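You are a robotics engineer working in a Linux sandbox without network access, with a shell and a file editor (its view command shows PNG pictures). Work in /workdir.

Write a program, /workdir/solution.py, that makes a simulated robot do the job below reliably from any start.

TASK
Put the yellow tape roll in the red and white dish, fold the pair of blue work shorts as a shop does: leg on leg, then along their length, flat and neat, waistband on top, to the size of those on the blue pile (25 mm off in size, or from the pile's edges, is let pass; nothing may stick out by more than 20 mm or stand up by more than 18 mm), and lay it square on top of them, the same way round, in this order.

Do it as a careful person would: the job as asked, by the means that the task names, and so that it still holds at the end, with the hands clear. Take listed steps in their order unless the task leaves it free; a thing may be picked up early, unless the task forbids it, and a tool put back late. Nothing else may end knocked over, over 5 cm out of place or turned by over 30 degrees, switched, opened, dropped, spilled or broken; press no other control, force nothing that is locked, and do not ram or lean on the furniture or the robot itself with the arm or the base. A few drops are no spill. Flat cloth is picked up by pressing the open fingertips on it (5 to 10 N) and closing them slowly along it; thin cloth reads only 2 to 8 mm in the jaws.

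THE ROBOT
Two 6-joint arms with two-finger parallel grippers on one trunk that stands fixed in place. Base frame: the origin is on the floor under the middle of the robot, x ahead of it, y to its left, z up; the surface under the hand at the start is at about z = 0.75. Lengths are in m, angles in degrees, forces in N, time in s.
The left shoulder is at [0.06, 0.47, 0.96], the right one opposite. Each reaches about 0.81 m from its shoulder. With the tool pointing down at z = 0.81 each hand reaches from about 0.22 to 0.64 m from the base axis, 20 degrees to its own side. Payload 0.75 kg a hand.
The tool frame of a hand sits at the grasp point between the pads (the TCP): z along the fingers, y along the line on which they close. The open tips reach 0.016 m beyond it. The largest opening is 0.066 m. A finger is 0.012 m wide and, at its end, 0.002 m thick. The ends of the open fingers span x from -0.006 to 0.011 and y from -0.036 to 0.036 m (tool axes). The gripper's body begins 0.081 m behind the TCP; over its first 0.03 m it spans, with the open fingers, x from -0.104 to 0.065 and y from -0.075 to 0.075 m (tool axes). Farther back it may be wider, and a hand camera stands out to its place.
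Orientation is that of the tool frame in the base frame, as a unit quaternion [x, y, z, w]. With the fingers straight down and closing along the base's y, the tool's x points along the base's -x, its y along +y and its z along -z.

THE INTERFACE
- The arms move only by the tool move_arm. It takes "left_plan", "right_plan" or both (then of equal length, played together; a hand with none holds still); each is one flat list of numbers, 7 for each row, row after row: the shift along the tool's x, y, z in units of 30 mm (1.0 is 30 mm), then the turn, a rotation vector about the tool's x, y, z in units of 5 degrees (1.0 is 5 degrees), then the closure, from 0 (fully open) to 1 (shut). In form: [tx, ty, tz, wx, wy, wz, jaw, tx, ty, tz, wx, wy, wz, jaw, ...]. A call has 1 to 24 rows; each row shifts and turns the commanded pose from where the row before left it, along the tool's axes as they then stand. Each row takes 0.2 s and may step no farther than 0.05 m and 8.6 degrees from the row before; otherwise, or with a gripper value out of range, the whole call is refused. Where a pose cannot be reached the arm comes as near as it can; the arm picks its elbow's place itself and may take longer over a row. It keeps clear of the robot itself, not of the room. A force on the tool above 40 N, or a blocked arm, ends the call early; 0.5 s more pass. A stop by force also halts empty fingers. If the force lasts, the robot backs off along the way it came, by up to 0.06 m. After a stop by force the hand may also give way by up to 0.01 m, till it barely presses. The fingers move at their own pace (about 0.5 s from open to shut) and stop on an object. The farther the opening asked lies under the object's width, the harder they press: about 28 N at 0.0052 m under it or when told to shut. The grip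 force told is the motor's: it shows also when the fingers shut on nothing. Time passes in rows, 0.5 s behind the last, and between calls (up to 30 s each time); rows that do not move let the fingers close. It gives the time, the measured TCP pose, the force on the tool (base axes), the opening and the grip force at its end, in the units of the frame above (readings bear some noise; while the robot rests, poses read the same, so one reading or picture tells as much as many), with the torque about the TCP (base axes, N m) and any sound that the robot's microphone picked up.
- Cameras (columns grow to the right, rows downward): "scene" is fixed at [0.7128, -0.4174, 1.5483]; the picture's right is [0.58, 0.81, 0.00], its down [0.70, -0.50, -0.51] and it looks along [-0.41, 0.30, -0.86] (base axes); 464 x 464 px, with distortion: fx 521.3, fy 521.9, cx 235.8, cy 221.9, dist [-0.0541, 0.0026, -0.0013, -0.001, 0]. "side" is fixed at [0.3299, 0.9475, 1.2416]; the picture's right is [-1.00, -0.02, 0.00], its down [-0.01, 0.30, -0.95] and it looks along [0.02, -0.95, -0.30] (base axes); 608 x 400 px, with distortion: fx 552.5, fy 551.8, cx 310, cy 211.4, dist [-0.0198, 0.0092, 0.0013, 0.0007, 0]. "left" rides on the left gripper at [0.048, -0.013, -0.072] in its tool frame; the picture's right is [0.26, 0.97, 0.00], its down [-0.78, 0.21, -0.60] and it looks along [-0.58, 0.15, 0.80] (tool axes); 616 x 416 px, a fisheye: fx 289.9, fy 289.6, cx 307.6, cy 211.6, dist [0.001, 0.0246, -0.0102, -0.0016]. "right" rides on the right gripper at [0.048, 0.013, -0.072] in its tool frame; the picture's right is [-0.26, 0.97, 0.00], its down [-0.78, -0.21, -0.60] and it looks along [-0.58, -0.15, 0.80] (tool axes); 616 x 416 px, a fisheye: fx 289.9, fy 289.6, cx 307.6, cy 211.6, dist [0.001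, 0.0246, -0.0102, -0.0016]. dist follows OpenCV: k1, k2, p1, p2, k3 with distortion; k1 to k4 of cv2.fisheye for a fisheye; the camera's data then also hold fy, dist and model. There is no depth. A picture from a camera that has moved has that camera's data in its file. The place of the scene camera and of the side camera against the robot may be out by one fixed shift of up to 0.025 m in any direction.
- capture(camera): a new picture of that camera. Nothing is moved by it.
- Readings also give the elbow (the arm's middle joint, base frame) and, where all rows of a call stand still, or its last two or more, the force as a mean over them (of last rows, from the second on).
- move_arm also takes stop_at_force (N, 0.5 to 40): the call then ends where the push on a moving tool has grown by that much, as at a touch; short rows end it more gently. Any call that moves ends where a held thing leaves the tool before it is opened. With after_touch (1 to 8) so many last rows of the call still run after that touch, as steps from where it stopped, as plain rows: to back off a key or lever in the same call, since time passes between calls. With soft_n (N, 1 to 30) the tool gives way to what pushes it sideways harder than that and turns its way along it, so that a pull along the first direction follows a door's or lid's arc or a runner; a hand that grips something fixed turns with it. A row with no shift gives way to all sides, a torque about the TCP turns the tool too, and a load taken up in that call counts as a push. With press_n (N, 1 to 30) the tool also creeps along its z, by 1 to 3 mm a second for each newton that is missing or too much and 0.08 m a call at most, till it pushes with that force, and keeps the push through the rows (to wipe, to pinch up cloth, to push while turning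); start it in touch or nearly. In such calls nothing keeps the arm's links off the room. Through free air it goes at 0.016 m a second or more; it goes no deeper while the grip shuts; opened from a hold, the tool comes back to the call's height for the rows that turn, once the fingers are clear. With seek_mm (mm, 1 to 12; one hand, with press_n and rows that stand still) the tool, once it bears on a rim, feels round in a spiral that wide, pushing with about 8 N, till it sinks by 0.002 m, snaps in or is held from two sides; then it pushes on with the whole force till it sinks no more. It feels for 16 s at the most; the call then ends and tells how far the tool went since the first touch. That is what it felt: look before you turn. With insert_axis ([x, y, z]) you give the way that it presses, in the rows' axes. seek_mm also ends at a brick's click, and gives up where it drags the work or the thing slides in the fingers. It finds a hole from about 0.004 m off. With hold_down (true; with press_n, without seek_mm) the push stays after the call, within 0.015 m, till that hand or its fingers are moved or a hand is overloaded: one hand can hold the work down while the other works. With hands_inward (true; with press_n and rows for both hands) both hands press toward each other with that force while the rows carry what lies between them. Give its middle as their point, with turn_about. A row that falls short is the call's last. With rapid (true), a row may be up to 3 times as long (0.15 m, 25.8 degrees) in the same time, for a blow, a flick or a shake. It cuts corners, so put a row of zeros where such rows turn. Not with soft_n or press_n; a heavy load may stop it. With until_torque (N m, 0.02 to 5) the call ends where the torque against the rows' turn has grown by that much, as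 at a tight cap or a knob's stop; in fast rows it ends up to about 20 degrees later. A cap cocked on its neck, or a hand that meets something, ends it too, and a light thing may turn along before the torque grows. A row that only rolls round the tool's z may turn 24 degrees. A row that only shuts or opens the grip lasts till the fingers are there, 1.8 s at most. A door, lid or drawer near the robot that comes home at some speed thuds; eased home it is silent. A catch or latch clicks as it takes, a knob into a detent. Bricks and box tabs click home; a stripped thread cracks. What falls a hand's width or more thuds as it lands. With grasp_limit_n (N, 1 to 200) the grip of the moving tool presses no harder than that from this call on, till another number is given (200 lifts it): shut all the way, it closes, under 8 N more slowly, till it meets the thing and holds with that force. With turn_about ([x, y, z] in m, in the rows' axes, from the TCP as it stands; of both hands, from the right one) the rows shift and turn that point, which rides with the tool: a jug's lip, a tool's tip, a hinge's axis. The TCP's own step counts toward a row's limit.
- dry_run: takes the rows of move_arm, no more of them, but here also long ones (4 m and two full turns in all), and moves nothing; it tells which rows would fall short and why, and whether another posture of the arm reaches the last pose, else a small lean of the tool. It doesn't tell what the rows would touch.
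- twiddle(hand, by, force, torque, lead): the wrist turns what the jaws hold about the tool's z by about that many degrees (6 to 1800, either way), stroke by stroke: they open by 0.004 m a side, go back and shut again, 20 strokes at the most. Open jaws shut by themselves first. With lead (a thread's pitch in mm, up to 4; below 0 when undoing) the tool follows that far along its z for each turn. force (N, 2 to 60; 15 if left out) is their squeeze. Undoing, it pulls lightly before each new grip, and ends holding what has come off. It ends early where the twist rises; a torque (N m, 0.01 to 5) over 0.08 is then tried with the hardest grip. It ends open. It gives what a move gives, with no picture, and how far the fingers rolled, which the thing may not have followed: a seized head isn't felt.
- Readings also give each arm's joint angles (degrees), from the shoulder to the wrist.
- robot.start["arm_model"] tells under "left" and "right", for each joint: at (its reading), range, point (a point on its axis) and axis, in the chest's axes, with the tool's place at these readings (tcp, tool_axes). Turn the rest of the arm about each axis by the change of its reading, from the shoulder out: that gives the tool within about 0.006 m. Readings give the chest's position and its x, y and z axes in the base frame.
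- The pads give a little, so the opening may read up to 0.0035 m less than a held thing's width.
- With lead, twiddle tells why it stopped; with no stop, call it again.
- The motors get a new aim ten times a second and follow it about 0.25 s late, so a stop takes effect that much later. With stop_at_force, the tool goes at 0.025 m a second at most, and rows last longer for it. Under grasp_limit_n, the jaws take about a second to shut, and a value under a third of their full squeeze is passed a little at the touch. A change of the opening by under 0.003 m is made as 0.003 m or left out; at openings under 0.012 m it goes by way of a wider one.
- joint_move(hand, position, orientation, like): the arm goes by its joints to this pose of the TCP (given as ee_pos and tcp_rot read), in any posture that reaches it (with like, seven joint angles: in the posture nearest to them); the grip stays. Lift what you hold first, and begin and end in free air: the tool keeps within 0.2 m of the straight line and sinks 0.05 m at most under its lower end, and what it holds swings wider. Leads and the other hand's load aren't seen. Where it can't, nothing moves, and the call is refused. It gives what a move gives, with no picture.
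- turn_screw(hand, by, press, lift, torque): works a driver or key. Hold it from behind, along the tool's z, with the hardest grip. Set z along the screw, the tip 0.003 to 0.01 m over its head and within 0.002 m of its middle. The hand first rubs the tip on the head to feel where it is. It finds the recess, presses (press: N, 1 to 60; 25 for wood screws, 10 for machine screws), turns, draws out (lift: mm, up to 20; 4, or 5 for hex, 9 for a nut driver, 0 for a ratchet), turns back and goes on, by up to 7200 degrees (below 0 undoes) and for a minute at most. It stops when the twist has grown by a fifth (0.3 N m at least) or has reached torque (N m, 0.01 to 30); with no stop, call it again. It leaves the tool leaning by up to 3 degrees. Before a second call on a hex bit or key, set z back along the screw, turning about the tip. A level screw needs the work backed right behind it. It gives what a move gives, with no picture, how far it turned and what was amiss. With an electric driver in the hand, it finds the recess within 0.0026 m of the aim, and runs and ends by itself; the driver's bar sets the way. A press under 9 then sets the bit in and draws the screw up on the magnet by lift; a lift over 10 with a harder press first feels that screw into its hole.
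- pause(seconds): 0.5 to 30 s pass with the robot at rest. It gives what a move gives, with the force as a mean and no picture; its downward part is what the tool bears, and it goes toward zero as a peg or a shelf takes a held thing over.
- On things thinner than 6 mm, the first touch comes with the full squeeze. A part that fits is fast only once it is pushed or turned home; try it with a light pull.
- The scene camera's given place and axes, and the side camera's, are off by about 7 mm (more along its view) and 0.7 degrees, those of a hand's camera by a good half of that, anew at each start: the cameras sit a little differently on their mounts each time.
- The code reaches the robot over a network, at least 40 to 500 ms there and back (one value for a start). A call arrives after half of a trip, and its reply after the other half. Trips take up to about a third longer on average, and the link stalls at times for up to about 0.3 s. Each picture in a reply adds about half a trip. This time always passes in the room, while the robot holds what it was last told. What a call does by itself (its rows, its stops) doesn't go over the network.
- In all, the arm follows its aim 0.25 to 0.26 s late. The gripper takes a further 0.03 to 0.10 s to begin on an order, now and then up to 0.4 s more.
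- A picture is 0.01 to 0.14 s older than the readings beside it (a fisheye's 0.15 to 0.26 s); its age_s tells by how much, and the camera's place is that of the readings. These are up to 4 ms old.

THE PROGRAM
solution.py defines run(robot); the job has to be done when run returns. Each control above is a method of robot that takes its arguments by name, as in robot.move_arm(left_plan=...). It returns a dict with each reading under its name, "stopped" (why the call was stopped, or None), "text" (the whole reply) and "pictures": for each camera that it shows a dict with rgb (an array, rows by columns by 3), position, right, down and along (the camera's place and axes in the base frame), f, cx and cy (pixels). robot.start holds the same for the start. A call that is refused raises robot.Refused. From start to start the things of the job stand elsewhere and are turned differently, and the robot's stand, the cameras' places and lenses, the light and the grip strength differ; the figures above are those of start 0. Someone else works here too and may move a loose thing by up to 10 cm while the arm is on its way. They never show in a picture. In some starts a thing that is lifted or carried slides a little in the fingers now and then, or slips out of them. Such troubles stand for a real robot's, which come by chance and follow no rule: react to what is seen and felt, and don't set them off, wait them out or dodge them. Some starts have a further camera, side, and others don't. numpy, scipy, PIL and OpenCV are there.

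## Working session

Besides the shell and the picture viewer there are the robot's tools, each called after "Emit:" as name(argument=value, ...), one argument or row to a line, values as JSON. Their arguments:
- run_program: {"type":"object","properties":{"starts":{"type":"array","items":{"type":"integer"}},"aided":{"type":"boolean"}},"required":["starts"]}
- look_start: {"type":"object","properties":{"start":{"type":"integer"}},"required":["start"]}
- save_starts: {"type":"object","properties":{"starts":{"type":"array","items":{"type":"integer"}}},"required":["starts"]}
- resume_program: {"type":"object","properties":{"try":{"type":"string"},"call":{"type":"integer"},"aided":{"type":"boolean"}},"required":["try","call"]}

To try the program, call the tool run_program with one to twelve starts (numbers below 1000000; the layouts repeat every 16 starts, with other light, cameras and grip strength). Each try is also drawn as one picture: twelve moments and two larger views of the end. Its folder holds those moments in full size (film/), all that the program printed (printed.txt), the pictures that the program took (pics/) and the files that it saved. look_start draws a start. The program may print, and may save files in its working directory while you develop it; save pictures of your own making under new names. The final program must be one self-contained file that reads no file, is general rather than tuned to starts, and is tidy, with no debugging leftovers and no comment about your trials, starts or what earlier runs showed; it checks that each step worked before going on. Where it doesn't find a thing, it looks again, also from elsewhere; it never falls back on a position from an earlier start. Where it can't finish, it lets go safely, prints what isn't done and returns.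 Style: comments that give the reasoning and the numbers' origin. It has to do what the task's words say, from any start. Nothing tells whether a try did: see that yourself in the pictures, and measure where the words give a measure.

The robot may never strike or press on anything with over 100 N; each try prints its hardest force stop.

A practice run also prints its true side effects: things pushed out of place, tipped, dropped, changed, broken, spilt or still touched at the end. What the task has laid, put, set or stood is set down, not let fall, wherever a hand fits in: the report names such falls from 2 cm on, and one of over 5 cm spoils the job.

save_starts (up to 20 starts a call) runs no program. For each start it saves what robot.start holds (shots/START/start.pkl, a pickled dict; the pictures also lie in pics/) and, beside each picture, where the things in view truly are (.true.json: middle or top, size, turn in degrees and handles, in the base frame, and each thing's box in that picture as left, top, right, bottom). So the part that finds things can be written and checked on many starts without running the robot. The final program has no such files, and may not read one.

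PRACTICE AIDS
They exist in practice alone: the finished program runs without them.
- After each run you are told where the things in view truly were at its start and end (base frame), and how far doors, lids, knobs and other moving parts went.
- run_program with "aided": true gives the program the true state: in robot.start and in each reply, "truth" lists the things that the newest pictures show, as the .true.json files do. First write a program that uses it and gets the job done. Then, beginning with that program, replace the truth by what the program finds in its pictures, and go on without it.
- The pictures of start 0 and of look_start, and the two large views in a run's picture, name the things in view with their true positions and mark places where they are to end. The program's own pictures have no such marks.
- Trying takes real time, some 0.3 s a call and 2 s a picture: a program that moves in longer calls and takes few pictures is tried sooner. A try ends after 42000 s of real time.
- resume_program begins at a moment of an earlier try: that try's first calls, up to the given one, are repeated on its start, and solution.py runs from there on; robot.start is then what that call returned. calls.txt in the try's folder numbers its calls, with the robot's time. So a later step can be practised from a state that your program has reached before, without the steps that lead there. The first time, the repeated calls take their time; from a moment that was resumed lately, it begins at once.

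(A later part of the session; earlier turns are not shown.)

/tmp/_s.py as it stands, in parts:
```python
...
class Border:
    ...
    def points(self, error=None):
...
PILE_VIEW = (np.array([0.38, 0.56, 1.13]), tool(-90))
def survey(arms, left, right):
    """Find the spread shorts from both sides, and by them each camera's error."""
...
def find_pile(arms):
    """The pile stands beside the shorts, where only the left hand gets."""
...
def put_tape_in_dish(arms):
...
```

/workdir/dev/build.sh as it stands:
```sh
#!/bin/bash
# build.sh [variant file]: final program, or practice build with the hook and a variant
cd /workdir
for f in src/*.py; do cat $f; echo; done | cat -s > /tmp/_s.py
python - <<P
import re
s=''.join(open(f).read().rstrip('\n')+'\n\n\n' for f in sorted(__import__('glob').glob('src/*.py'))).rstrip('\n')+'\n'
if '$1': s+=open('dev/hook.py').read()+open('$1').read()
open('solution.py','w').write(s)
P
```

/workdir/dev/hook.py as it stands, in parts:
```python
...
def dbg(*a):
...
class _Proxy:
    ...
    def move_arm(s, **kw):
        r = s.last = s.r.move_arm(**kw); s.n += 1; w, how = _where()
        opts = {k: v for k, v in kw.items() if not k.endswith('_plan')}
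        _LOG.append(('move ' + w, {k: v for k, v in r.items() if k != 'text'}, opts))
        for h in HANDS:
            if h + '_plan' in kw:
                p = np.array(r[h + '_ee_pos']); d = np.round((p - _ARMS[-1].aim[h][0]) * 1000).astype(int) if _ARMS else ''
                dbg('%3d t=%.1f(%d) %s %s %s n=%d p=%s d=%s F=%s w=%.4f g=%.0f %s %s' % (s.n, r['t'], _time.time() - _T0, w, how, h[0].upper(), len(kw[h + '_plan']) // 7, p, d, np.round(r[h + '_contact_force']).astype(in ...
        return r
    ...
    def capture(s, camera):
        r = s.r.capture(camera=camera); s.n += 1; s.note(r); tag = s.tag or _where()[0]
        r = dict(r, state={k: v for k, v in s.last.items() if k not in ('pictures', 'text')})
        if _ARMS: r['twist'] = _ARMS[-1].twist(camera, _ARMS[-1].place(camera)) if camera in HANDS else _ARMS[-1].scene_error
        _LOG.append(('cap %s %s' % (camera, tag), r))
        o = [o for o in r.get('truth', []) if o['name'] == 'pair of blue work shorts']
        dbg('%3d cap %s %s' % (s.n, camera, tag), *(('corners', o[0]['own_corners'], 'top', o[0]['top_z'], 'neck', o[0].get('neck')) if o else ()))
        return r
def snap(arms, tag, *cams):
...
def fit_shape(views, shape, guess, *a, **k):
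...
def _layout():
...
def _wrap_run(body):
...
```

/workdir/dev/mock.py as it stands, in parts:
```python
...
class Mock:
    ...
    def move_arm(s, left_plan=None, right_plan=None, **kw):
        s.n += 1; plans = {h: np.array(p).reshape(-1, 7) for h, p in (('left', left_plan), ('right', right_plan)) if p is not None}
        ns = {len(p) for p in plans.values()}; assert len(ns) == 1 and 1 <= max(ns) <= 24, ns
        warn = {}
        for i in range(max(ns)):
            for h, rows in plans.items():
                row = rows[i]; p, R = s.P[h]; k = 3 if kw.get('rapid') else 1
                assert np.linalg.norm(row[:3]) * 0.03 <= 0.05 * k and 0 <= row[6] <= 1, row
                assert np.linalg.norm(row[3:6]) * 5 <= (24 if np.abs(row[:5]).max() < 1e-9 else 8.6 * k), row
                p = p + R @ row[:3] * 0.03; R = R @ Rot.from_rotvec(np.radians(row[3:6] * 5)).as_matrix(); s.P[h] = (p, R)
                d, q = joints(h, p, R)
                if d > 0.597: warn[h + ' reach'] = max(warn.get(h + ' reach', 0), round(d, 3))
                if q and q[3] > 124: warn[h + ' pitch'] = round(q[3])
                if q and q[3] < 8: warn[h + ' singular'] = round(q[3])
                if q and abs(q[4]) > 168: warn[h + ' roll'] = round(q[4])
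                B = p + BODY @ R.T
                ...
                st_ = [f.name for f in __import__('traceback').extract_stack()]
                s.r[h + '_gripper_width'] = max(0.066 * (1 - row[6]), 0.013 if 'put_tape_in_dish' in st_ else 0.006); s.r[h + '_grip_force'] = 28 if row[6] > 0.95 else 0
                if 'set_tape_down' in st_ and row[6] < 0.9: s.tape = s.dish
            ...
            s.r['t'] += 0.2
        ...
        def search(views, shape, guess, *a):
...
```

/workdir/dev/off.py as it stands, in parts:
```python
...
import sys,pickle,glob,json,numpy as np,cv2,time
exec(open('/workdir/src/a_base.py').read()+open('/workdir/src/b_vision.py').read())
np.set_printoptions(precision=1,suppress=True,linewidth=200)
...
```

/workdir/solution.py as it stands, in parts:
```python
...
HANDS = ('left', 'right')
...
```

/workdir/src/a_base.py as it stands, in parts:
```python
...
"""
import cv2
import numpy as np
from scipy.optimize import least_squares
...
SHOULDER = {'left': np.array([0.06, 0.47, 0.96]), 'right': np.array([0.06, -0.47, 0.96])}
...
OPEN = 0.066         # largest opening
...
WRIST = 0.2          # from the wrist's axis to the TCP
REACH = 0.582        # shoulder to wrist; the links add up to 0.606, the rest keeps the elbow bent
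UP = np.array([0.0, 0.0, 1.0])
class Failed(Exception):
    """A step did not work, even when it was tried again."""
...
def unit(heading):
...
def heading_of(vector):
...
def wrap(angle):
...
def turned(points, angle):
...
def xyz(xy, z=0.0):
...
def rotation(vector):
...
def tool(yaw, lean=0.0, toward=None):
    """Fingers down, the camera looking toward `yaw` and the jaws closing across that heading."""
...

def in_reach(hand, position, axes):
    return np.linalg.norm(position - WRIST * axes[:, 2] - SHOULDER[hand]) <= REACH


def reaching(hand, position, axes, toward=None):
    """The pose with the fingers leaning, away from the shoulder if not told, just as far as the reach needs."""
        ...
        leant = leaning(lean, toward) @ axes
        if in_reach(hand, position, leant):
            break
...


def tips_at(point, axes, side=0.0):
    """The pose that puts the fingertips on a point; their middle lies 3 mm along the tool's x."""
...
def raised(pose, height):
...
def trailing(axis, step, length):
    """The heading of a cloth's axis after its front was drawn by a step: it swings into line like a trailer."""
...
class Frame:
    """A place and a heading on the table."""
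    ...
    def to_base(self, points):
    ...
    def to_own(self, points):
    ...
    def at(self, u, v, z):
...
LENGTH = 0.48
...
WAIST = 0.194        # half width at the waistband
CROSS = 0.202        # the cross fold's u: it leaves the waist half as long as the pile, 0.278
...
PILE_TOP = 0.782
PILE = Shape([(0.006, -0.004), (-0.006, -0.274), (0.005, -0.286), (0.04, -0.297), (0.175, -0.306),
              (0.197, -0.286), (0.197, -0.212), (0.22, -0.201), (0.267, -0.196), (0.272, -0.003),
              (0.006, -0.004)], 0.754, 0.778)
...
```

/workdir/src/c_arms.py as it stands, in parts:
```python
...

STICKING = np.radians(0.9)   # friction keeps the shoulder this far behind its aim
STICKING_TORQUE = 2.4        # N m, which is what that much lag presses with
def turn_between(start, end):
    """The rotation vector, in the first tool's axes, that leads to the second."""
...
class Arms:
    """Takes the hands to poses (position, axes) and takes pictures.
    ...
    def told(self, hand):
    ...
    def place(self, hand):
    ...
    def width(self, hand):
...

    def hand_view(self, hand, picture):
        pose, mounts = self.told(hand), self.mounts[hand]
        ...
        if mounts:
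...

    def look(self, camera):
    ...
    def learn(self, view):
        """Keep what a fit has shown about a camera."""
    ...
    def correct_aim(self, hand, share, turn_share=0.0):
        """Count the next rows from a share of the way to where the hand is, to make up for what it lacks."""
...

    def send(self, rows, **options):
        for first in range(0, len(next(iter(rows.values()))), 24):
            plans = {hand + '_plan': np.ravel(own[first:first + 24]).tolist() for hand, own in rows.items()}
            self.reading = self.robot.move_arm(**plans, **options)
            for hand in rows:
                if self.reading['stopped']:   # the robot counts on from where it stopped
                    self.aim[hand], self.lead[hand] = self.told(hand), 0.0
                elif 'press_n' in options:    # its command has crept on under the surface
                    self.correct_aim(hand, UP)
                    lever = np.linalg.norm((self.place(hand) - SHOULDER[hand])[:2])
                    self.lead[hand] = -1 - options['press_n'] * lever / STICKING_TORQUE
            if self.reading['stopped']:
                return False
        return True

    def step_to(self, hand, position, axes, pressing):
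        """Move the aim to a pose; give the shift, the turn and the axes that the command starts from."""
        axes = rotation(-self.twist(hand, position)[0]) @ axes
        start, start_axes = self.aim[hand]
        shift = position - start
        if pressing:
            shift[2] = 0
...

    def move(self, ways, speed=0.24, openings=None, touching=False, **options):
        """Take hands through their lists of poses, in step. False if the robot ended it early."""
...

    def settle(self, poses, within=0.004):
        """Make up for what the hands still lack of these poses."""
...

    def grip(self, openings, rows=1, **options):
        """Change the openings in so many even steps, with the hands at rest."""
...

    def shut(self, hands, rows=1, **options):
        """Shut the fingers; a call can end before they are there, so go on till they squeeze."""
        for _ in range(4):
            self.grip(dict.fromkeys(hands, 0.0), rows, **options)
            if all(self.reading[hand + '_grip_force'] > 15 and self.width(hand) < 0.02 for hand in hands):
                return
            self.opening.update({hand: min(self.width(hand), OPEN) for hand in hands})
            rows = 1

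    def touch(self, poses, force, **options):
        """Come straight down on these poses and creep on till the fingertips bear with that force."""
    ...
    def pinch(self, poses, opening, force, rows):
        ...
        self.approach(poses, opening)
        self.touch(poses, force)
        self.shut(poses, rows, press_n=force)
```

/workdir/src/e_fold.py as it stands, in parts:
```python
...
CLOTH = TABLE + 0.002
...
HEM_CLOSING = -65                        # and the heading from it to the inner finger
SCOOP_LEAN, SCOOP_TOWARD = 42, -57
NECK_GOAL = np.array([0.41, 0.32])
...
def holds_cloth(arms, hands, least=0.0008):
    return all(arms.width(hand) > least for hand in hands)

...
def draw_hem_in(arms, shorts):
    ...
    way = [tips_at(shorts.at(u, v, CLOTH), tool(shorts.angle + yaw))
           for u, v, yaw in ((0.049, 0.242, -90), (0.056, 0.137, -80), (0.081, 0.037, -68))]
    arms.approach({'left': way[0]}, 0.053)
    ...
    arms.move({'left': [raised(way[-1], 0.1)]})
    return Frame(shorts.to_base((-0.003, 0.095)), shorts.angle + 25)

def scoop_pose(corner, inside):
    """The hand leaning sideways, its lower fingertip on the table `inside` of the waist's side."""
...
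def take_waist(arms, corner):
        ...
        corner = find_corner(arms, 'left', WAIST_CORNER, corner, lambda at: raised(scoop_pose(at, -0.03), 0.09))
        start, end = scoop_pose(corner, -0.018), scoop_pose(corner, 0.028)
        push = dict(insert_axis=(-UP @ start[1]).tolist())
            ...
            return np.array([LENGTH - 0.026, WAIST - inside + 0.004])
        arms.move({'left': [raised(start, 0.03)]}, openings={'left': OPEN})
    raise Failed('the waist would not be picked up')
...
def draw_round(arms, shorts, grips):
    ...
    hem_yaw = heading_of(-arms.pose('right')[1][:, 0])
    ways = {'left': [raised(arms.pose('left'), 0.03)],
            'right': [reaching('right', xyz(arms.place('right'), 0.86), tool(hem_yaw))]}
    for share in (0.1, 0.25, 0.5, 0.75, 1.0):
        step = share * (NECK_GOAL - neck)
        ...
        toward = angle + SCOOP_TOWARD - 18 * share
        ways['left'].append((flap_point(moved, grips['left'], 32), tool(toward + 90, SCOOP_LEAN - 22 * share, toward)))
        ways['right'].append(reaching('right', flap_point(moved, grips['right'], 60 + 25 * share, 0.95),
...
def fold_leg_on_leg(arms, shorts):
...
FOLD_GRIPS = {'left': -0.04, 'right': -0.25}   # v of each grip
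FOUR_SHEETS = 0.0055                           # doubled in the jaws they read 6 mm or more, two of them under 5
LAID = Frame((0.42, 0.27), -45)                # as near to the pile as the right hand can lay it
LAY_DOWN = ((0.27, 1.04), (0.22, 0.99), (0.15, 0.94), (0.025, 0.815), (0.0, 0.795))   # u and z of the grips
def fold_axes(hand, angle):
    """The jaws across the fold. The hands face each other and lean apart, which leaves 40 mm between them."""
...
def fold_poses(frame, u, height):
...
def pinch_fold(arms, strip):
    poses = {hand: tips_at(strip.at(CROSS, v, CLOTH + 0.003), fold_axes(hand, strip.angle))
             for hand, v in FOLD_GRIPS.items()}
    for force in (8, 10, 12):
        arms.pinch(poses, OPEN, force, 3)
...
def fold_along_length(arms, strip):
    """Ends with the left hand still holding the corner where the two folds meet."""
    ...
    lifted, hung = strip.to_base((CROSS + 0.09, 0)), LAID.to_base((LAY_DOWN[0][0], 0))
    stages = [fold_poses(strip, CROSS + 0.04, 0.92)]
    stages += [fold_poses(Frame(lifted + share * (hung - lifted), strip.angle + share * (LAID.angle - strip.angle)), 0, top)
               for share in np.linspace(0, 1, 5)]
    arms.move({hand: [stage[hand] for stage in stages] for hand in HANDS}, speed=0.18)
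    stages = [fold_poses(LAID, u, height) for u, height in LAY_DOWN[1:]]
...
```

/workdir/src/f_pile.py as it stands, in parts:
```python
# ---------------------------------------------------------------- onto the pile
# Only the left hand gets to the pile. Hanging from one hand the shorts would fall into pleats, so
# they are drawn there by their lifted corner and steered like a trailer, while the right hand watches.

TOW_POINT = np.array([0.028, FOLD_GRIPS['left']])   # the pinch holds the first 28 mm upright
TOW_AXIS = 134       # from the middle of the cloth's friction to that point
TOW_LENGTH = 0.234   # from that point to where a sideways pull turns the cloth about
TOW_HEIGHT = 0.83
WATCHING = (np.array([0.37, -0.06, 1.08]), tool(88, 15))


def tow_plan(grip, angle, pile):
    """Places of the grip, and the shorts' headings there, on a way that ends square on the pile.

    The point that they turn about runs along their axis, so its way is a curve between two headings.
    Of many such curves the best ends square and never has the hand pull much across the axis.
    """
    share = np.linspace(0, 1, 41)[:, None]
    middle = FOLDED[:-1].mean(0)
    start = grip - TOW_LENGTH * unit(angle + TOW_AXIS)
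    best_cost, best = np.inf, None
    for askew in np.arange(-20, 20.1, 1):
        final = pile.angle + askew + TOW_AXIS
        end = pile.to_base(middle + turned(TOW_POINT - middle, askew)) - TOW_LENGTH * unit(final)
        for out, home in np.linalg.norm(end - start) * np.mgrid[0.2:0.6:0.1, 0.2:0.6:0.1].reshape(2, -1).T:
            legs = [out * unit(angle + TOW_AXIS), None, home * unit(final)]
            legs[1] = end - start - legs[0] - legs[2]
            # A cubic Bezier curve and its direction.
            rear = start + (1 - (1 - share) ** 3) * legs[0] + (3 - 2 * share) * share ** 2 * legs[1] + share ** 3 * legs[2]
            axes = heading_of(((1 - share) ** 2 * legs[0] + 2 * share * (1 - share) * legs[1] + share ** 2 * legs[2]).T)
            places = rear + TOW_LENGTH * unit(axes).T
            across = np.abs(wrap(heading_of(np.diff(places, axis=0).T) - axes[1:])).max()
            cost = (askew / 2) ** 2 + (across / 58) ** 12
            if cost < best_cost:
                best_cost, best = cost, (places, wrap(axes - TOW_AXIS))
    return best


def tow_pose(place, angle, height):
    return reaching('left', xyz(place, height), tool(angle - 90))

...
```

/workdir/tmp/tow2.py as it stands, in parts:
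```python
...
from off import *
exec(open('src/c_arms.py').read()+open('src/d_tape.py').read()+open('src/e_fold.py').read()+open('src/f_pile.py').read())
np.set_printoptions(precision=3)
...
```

View /workdir/tmp/a.png

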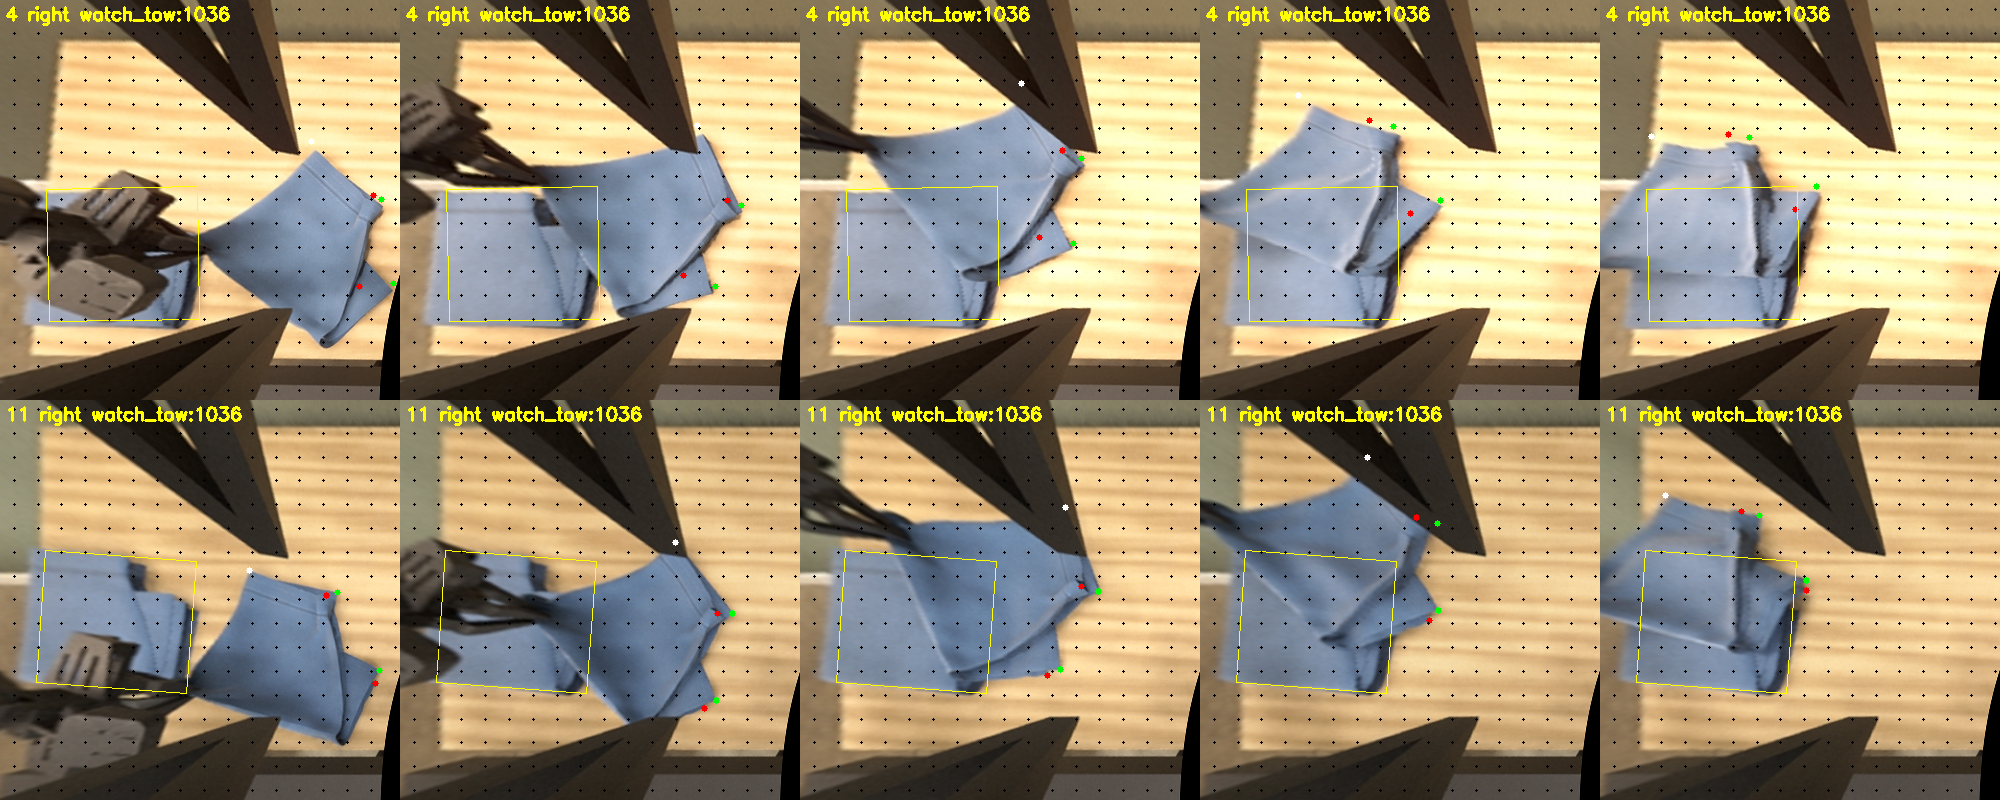

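```bash
cd /workdir; cp -r src tmp/src_016; python - <<'P'
import re
def sub(f,a,b,n=1):
    s=open(f).read(); assert s.count(a)>=1,(f,a); open(f,'w').write(s.replace(a,b) if n==0 else s.replace(a,b,n))
A='src/a_base.py'; C='src/c_arms.py'; E='src/e_fold.py'
sub(A,'import cv2\n','import re\n\nimport cv2\n')
sub(A,'''def in_reach(hand, position, axes):
    return np.linalg.norm(position - WRIST * axes[:, 2] - SHOULDER[hand]) <= REACH


def reaching(hand, position, axes, toward=None):''','''def in_reach(hand, position, axes, reach=REACH):
    return np.linalg.norm(position - WRIST * axes[:, 2] - SHOULDER[hand]) <= reach


def reaching(hand, position, axes, toward=None, reach=REACH):''')
sub(A,'if in_reach(hand, position, leant):','if in_reach(hand, position, leant, reach):')
s=open(C).read()
i=s.index('    def send('); j=s.index('    def step_to(')
s=s[:i]+'''    def send(self, rows, **options):
        """Play the rows. If a stop or a row out of reach ends that early, give that row's index."""
        for first in range(0, len(next(iter(rows.values()))), 24):
            plans = {hand + '_plan': np.ravel(own[first:first + 24]).tolist() for hand, own in rows.items()}
            self.reading = self.robot.move_arm(**plans, **options)
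            ending = self.reading['stopped'] or next((text for name, text in self.reading.items() if 'out of reach' in name), '')
            for hand in rows:
                if ending:
                    self.aim[hand] = self.told(hand)
                if self.reading['stopped']:   # the robot counts on from where it stopped
                    self.lead[hand] = 0.0
                elif 'press_n' in options:    # its command has crept on under the surface
                    self.correct_aim(hand, UP)
                    lever = np.linalg.norm((self.place(hand) - SHOULDER[hand])[:2])
                    self.lead[hand] = -1 - options['press_n'] * lever / STICKING_TORQUE
            if ending:
                row = re.search(r'row (\\d+)', ending)
                return first + (int(row.group(1)) - 1 if row else 0)
        return None

'''+s[j:]
i=s.index('    def move('); j=s.index('    def settle(')
s=s[:i]+'''    def by_way_of(self, stage):
        """The stage, after one halfway to it if a wrist would swing out of reach in between."""
        halfway = {hand: ((self.aim[hand][0] + position) / 2, axes @ rotation(turn_between(axes, self.aim[hand][1]) / 2))
                   for hand, (position, axes) in stage.items()}
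        if all(in_reach(hand, *pose, REACH + 0.008) for hand, pose in halfway.items()):
            return [stage]
        return [{hand: reaching(hand, *pose) for hand, pose in halfway.items()}, stage]

    def rows_to(self, stage, speed, pressing):
        steps = {hand: self.step_to(hand, *pose, pressing) for hand, pose in stage.items()}
        # A row takes 0.2 s and may turn by 8.6 degrees; its units are 30 mm and 5 degrees.
        count = int(np.ceil(max(max(np.linalg.norm(shift) / (0.2 * speed), np.degrees(np.linalg.norm(turn)) / 8.4, 1)
                                for shift, turn, _ in steps.values())))
        return [{hand: [*shift / count @ axes @ rotation(turn * row / count) / 0.03,
                        *np.degrees(turn) / count / 5, 1 - self.opening[hand] / OPEN]
                 for hand, (shift, turn, axes) in steps.items()} for row in range(count)]

    def move(self, ways, speed=0.24, openings=None, touching=False, **options):
        """Take hands through their lists of poses, in step. It ends early at a force, or if a grip is lost."""
        self.opening.update(openings or {})
        pressing = 'press_n' in options
        stages = [{hand: way[min(index, len(way) - 1)] for hand, way in ways.items()}
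                  for index in range(max(map(len, ways.values())))]
        for attempt in range(1, 5):
            rows = [(index, row) for index, stage in enumerate(stages) for part in self.by_way_of(stage)
                    for row in self.rows_to(part, speed, pressing)]
            last = self.send({hand: [row[hand] for _, row in rows] for hand in ways}, **options)
            if last is None:
                break
            stopped = self.reading['stopped']
            if stopped and not ('held thing' in stopped and all(self.holds(hand) for hand in ways if not self.opening[hand])):
                return
            if last == len(rows) - 1:
                return
            stages = stages[rows[last + 1][0]:]
            if not stopped and len(stages) > 1:   # a pose on the way may lean farther
                stages[0] = {hand: reaching(hand, *pose, reach=REACH - 0.01 * attempt) for hand, pose in stages[0].items()}
        if not (touching or pressing):
            for hand in ways:
                self.correct_aim(hand, 0.6, 0.15)

'''+s[j:]
i=s.index('    def shut('); j=s.index('    def touch(')
s=s[:i]+'''    def shut(self, hands, rows=1, **options):
        """Shut the fingers; a call can end before they are there."""
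        for _ in range(3):
            if self.grip(dict.fromkeys(hands, 0.0), rows, **options) is None and max(map(self.width, hands)) < 0.02:
                return
            rows = 1

'''+s[j:]
s=s.replace('''    def hand_view(self''','''    def holds(self, hand, least=0.0008):
        return self.width(hand) > least and self.reading[hand + '_grip_force'] > 2

    def hand_view(self''',1)
s=s.replace('''        self.touch(poses, force)
        self.shut(poses, rows, press_n=force)
''','''        self.touch(poses, force)
        if TWO_STAGE:
            self.grip(dict.fromkeys(poses, 0.024), rows, press_n=force)
            self.shut(poses)
        else:
            self.shut(poses, rows, press_n=force)
            self.shut(poses, grasp_limit_n=24)
''')
s=s.replace("STICKING = ","TWO_STAGE = False\nSTICKING = ",1)
open(C,'w').write(s)

sub(E,'''    return all(arms.width(hand) > least for hand in hands)''','''    return all(arms.holds(hand, least) for hand in hands)''')
sub(E,'SCOOP_LEAN, SCOOP_TOWARD = 42, -57','SCOOP_LEAN, SCOOP_TOWARD = 52, -57\nSCOOP_DEPTH, SCOOP_RETREAT = 0.024, 0.014')
sub(E,'(0.056, 0.137, -80), (0.081, 0.037, -68)','(0.06, 0.137, -80), (0.092, 0.037, -68)')
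sub(E,'Frame(shorts.to_base((-0.003, 0.095)), shorts.angle + 25)','Frame(shorts.to_base((0.003, 0.093)), shorts.angle + 28)')
s=open(E).read()
i=s.index("        start, end = scoop_pose("); j=s.index("        arms.move({'left': [raised(start, 0.03)]}")
s=s[:i]+'''        depth = SCOOP_DEPTH + 0.006 * attempt
        start, end = scoop_pose(corner, -0.018), scoop_pose(corner, depth)
        push = dict(insert_axis=(-UP @ start[1]).tolist())
        arms.move({'left': [raised(start, 0.016)]})
        arms.touch({'left': start}, 3 + attempt, **push)
        # Friction on the table holds the soft arm back by some 12 mm.
        arms.move({'left': [scoop_pose(corner, depth + 0.012)]}, speed=0.05, press_n=3 + attempt, **push)
        inside = depth + (corner.to_own(end[0][:2]) - corner.to_own(arms.place('left')[:2]))[1]
        # Closing, the lower finger goes forward too and would ruck the band, so the hand gives way.
        back = xyz(-SCOOP_RETREAT * (attempt == 0) * unit(corner.angle + SCOOP_TOWARD))
        arms.move({'left': [(arms.place('left') + back, end[1])]}, openings={'left': 0.0}, touching=True)
        arms.shut(['left'])
        if holds_cloth(arms, ['left']):
            return np.array([LENGTH - 0.026, WAIST - inside + 0.004])
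'''+s[j:]
s=s.replace('tool(toward + 90, SCOOP_LEAN - 22 * share, toward)','tool(toward + 90, SCOOP_LEAN + (22 - SCOOP_LEAN) * share, toward)')
s=s.replace('''    poses = {hand: tips_at(strip.at(CROSS, v, CLOTH + 0.003), fold_axes(hand, strip.angle))
             for hand, v in FOLD_GRIPS.items()}
''','''    points = {hand: strip.at(CROSS, v, CLOTH + 0.003) for hand, v in FOLD_GRIPS.items()}
    # A pressing hand creeps away from its shoulder by about 6 mm.
    poses = {hand: tips_at(point + xyz(0.006 * unit(heading_of(SHOULDER[hand] - point))), fold_axes(hand, strip.angle))
             for hand, point in points.items()}
''')
s=s.replace('LAID = Frame((0.42, 0.27), -45) ','LAID = Frame((0.47, 0.31), -48) ')
open(E,'w').write(s)

open('src/f_pile.py','w').write('''# ---------------------------------------------------------------- onto the pile
# Only the left hand gets to the pile. Hanging from one hand the shorts would fall into pleats, so
# they are drawn there by their lifted corner and steered like a trailer, while the right hand watches.

TOW_POINT = np.array([0.03, FOLD_GRIPS['left'] - 0.006])   # the pinch holds the first 28 mm upright
TOW_AXIS = 124       # the heading, in the shorts' frame, along which they follow without turning
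TOW_LENGTH = 0.19    # from the grip to where a sideways pull turns them about
TOW_HEIGHT = 0.855   # lifts their front over the pile's edge
RUN_IN = 0.34
WATCHING = (np.array([0.42, -0.03, 1.05]), tool(82, 28))


def towed(angle, places):
    """The shorts' heading at each place of the grip."""
    angles = [angle]
    for step in np.diff(places, axis=0):
        angles.append(trailing(angles[-1] + TOW_AXIS, step, TOW_LENGTH) - TOW_AXIS)
    return np.array(angles)


def tow_plan(grip, angle, pile):
    """Places of the grip, and the shorts' headings there, on a way that ends square on the pile.

    It has two straight legs. On the long last one the shorts swing into line whatever went before.
    """
    end = pile.to_base(TOW_POINT)
    bends = [end - RUN_IN * unit(pile.angle + TOW_AXIS + lag) for lag in np.arange(0, 35, 0.25)]
    bend = min(bends, key=lambda bend: abs(wrap(towed(angle, [grip, bend, end])[-1] - pile.angle)))
    places = np.vstack([np.linspace(grip, bend, 7)[:-1], np.linspace(bend, end, 15)])
    return places, towed(angle, places)


def tow_pose(place, angle, height):
    return reaching('left', xyz(place, height), tool(angle - 90))


def watch_tow(arms):
    pass


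def draw_onto_pile(arms, pile):
    arms.move({'left': [tow_pose(arms.place('left'), LAID.angle, TOW_HEIGHT)], 'right': [WATCHING]},
              openings={'right': OPEN})
    view = arms.look('right')
    if fit_shape([view], PILE, pile, slack=(0.003, 0.5))[1] > 0.3:
        arms.learn(view)
    places, angles = tow_plan(arms.place('left')[:2], LAID.angle, pile)
    heights = np.interp(range(len(places)), [len(places) - 4, len(places) - 1], [TOW_HEIGHT, PILE_TOP + 0.04])
    poses = [tow_pose(*step) for step in zip(places, angles, heights)]
    for first, last in ((1, 7), (7, 13), (13, 16), (16, 18), (18, 21)):
        arms.move({'left': poses[first:last]}, speed=0.15)
        if not holds_cloth(arms, ['left']):
            raise Failed('the shorts slipped out of the fingers')
        watch_tow(arms)
    arms.settle({'left': poses[-1]})
    arms.grip({'left': 0.033})
    arms.move({'left': [tow_pose(places[-1] + back * unit(pile.angle), pile.angle, height)
                        for back, height in ((-0.01, PILE_TOP + 0.085), (0.03, PILE_TOP + 0.18))]})
''')
sub('dev/hook.py',"('STOP ' + str(r['stopped'])) if r['stopped'] else ''","('STOP ' + str(r['stopped'])[:70]) if r['stopped'] else ' '.join('SHORT %s %s' % (k[:5], v) for k, v in r.items() if 'out of reach' in k)")
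sub('dev/hook.py',"'corners', o[0]['own_corners'], 'top', o[0]['top_z'], 'neck', o[0].get('neck'))","'corners', o[0]['own_corners'], 'top', o[0]['top_z'], 'neck', o[0].get('neck'), 'ext', o[0].get('corners'))")
P
cat > dev/g3.py <<'P'

def _after(name, tag, *cams):
    fn = globals()[name]
    def wrapped(arms, *a, **k):
        r = fn(arms, *a, **k); dbg('==', name, *([r] if isinstance(r, np.ndarray) else [])); snap(arms, tag, *cams); return r
    globals()[name] = wrapped
_after('take_waist', 'scooped', 'left')
_after('lay_flap', 'released', 'left')
_after('fold_along_length', 'fold2', 'scene')
_after('draw_onto_pile', 'placed', 'right')
def watch_tow(arms): snap(arms, 'tow', 'right', 'left')
def _press(arms, place, angle, height, opening, tag):
    pose = tips_at(xyz(place, height), tool(angle))
    pose = reaching('left', *pose)
    arms.move({'left': [raised(arms.pose('left'), 0.0), raised(pose, 0.06)]}, openings={'left': opening})
    arms.move({'left': [raised(pose, 0.025), pose]}, speed=0.1, touching=True)
    arms.grip({'left': opening}, 4)
    arms.move({'left': [raised(pose, 0.06)]})
    snap(arms, tag, 'right')
def _body(robot):
    global SCOOP_LEAN, SCOOP_DEPTH, SCOOP_RETREAT, TWO_STAGE
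    arms = Arms(robot); k = _layout()
    SCOOP_LEAN, SCOOP_DEPTH, SCOOP_RETREAT = ((52, 0.024, 0.014), (54, 0.03, 0.024), (52, 0.02, 0.0))[k % 3]
    TWO_STAGE = k % 2 == 0
    dbg('variant', k, SCOOP_LEAN, SCOOP_DEPTH, SCOOP_RETREAT, TWO_STAGE)
    survey(arms, PILE_VIEW[0], np.array([0.38, -0.36, 1.1]))
    find_pile(arms)
    put_tape_in_dish(arms)
    shorts = survey(arms, np.array([0.40, 0.22, 1.1]), np.array([0.40, -0.22, 1.1]))
    dbg('mounts', {h: np.round(np.array(m) * 1000, 1).tolist() for h, m in arms.mounts.items()})
    strip, pile = fold_leg_on_leg(arms, shorts)
    fold_along_length(arms, strip)
    draw_onto_pile(arms, pile)
    arms.move({'left': [(pile.at(0.14, -0.08, 1.05), tool(-90))]}, openings={'left': OPEN}); snap(arms, 'above', 'left')
    o = _T['pair of blue work shorts']; corner = np.array(o['own_corners'][3][:2]); a = heading_of(np.array(o['neck'][:2]) - o['own_corners'][2][:2]) - 90
    if abs(wrap(a - pile.angle)) < 25:
        _press(arms, corner + turned((-0.022, 0.016), a), a - 90, PILE_TOP + 0.004, 0.026, 'pat_waist')
        _press(arms, pile.to_base((0.022, -0.05)), pile.angle, PILE_TOP + 0.012, 0.06, 'pat_corner')
        _press(arms, pile.to_base((0.022, -0.24)), pile.angle, PILE_TOP + 0.012, 0.06, 'pat_far')
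        _press(arms, pile.to_base((0.022, -0.14)), pile.angle, PILE_TOP + 0.012, 0.06, 'pat_mid')
        _press(arms, pile.to_base((0.16, -0.025)), pile.angle - 90, PILE_TOP + 0.012, 0.06, 'pat_seam')
    arms.move({'left': [(pile.at(0.16, -0.10, 1.08), tool(-90))]}, openings={'left': OPEN}); snap(arms, 'end', 'left')
run = _wrap_run(_body)
P
python - <<'P'
s=open('/workdir/dev/mock.py').read()
s=s.replace("s.r[h + '_grip_force'] = 28 if row[6] > 0.95 else 0","s.r[h + '_grip_force'] = 28 if row[6] > 0.95 else 0; s.r['stopped'] = None")
open('/workdir/dev/mock.py','w').write(s)
P
dev/build.sh dev/g3.py; python dev/mock.py 0 1 2 3 4 5 6 7 8 9 10 11 2>&1 | tail -30
```

```text
0 168s; 1 168s; 2 167s; 3 168s; 4 168s; 5 168s; 6 168s; 7 168s; 8 169s; 9 167s; 10 167s; 11 169s; 
draw_round:915 right reach starts [0, 1, 2, 3, 4, 5, 6, 7, 8, 9, 10, 11] e.g. 0.602
approach:662 hands starts [0, 1, 2, 3, 4, 5, 6, 7, 8, 9, 10, 11] e.g. 0.05
touch:652 hands starts [0, 1, 2, 3, 4, 5, 6, 7, 8, 9, 10, 11] e.g. 0.045
touch:653 hands starts [0, 1, 2, 3, 4, 5, 6, 7, 8, 9, 10, 11] e.g. 0.047
fold_along_length:1022 hands starts [0, 1, 2, 3, 4, 5, 6, 7, 8, 9, 10, 11] e.g. 0.049
fold_along_length:1022 right reach starts [0, 1, 2, 3, 4, 5, 6, 7, 8, 9, 10, 11] e.g. 0.6
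fold_along_length:1024 hands starts [0, 1, 2, 3, 4, 5, 6, 7, 8, 9, 10, 11] e.g. 0.049
```

```bash
cd /workdir; cat > tmp/patch.py <<'P'
_rt = m.Arms.rows_to
def rt(self, stage, speed, pressing):
    import traceback
    st=[f.name for f in traceback.extract_stack()]
    if 'draw_round' in st or 'fold_along_length' in st and 'pinch' not in st:
        print([n for n in st if n in ('draw_round','fold_along_length')][0][:5],' | '.join('%s %s d=%.3f lean %.0f to %.0f'%(h[0],np.round(p,3),np.linalg.norm(p-0.2*R[:,2]-m.SHOULDER[h]),np.degrees(np.arccos(-R[2,2])),m.heading_of(R[:,2])) for h,(p,R) in stage.items()))
    return _rt(self, stage, speed, pressing)
m.Arms.rows_to = rt
P
PATCH=/workdir/tmp/patch.py python dev/mock.py 0 | cut -c1-170
```

```text
draw_ l [0.665 0.179 0.845] d=0.534 lean 52 to -52 | r [0.262 0.099 0.86 ] d=0.581 lean 9 to 70
draw_ l [0.634 0.184 0.856] d=0.512 lean 49 to -53 | r [0.22  0.123 0.995] d=0.580 lean 23 to 75
draw_ l [0.571 0.222 0.856] d=0.442 lean 44 to -47 | r [0.174 0.086 1.002] d=0.580 lean 11 to 78
draw_ l [0.468 0.279 0.856] d=0.339 lean 37 to -38 | r [0.129 0.026 1.012] d=0.561 lean 0 to 0
draw_ l [0.372 0.33  0.856] d=0.254 lean 30 to -29 | r [ 0.119 -0.014  1.019] d=0.528 lean 0 to 0
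draw_ l [0.284 0.38  0.856] d=0.185 lean 22 to -21 | r [ 0.129 -0.025  1.023] d=0.521 lean 0 to 0
fold_ l [0.302 0.104 0.92 ] d=0.429 lean 12 to -36 | r [ 0.471 -0.02   0.92 ] d=0.581 lean 19 to 87
fold_ l [0.331 0.145 1.04 ] d=0.472 lean 12 to -36 | r [0.501 0.021 1.04 ] d=0.580 lean 42 to 66
fold_ l [0.406 0.118 1.04 ] d=0.531 lean 12 to -62 | r [ 0.505 -0.066  1.04 ] d=0.580 lean 27 to 68
fold_ l [0.477 0.099 1.04 ] d=0.581 lean 16 to -74 | r [ 0.487 -0.111  1.04 ] d=0.581 lean 16 to 76
fold_ l [0.547 0.087 1.04 ] d=0.579 lean 32 to -60 | r [ 0.467 -0.107  1.04 ] d=0.578 lean 12 to 67
fold_ l [0.621 0.083 1.04 ] d=0.580 lean 48 to -50 | r [ 0.465 -0.058  1.04 ] d=0.579 lean 19 to 43
fold_ l [0.587 0.12  0.99 ] d=0.580 lean 30 to -57 | r [ 0.431 -0.021  0.99 ] d=0.580 lean 14 to 43
fold_ l [0.541 0.172 0.94 ] d=0.582 lean 12 to -105 | r [0.385 0.031 0.94 ] d=0.581 lean 13 to 43
fold_ l [0.457 0.265 0.815] d=0.466 lean 12 to -138 | r [0.301 0.124 0.815] d=0.579 lean 20 to 52
fold_ l [0.44  0.283 0.795] d=0.442 lean 12 to -138 | r [0.284 0.143 0.795] d=0.580 lean 22 to 55
fold_ r [0.278 0.15  0.835] d=0.581 lean 24 to 57
fold_ r [0.304 0.12  0.93 ] d=0.579 lean 24 to 55
0 168s; 
draw_round:915 right reach starts [0] e.g. 0.602
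approach:662 hands starts [0] e.g. 0.05
touch:652 hands starts [0] e.g. 0.045
touch:653 hands starts [0] e.g. 0.047
fold_along_length:1022 hands starts [0] e.g. 0.049
fold_along_length:1022 right reach starts [0] e.g. 0.6
fold_along_length:1024 hands starts [0] e.g. 0.049
```

```bash
cd /workdir; python - <<'P'
def sub(f,a,b):
    s=open(f).read(); assert s.count(a)==1,(f,a); open(f,'w').write(s.replace(a,b))
E='src/e_fold.py'
sub(E,'''    ways = {'left': [raised(arms.pose('left'), 0.03)],
            'right': [reaching('right', xyz(arms.place('right'), 0.86), tool(hem_yaw))]}
''','''    arms.move({'left': [raised(arms.pose('left'), 0.03)],
               'right': [reaching('right', xyz(arms.place('right'), 0.86), tool(hem_yaw))]}, speed=0.16)
    ways = {hand: [] for hand in HANDS}
''')
sub(E,'''    stages = [fold_poses(strip, CROSS + 0.04, 0.92)]
    stages += [fold_poses(Frame(lifted + share * (hung - lifted), strip.angle + share * (LAID.angle - strip.angle)), 0, top)
               for share in np.linspace(0, 1, 5)]
''','''    arms.move({hand: [pose] for hand, pose in fold_poses(strip, CROSS + 0.04, 0.92).items()}, speed=0.18)
    stages = [fold_poses(Frame(lifted + share * (hung - lifted), strip.angle + share * (LAID.angle - strip.angle)), 0, top)
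              for share in np.linspace(0, 1, 5)]
''')
sub(E,'Frame((0.47, 0.31), -48)','Frame((0.46, 0.31), -48)')
P
dev/build.sh dev/g3.py; python dev/mock.py 0 1 2 9 2>&1 | tail -30; python - <<'P'
exec(open('/workdir/solution.py').read().split('# ====')[0])
np.set_printoptions(precision=2,suppress=True,linewidth=200)
for cx,cy,a in ((0.353,0.547,1),(0.49,0.539,1),(0.454,0.536,-4),(0.364,0.53,6)):
    pile=Frame(np.array([cx,cy])+turned([-0.139,0.1585],a),a)
    p,an=tow_plan(LAID.to_base((0,-0.04)),LAID.angle,pile); print(p[[0,6,-1]].ravel(),an[[0,6,12,15,17,-1]],heading_of(p[-1]-p[6]))
P
```

```text
0 169s; 1 169s; 2 169s; 9 168s; 
approach:662 hands starts [0, 1, 2, 9] e.g. 0.05
touch:652 hands starts [0, 1, 2, 9] e.g. 0.045
touch:653 hands starts [0, 1, 2, 9] e.g. 0.047
fold_along_length:1020 hands starts [0, 1, 2, 9] e.g. 0.037
fold_along_length:1023 hands starts [0, 1, 2, 9] e.g. 0.048
fold_along_length:1025 hands starts [0, 1, 2, 9] e.g. 0.049
[0.43 0.28 0.49 0.43 0.24 0.66] [-48.   -53.26 -20.53 -10.06  -4.85   0.94] 137.5
[0.43 0.28 0.67 0.47 0.38 0.65] [-48.   -77.8  -35.44 -18.41  -9.35   1.07] 148.5
[0.43 0.28 0.61 0.43 0.35 0.66] [-48.   -73.09 -33.63 -19.48 -12.23  -4.04] 138.0
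[0.43 0.28 0.53 0.44 0.24 0.63] [-48.   -58.73 -21.01  -7.99  -1.39   6.02] 146.25
```

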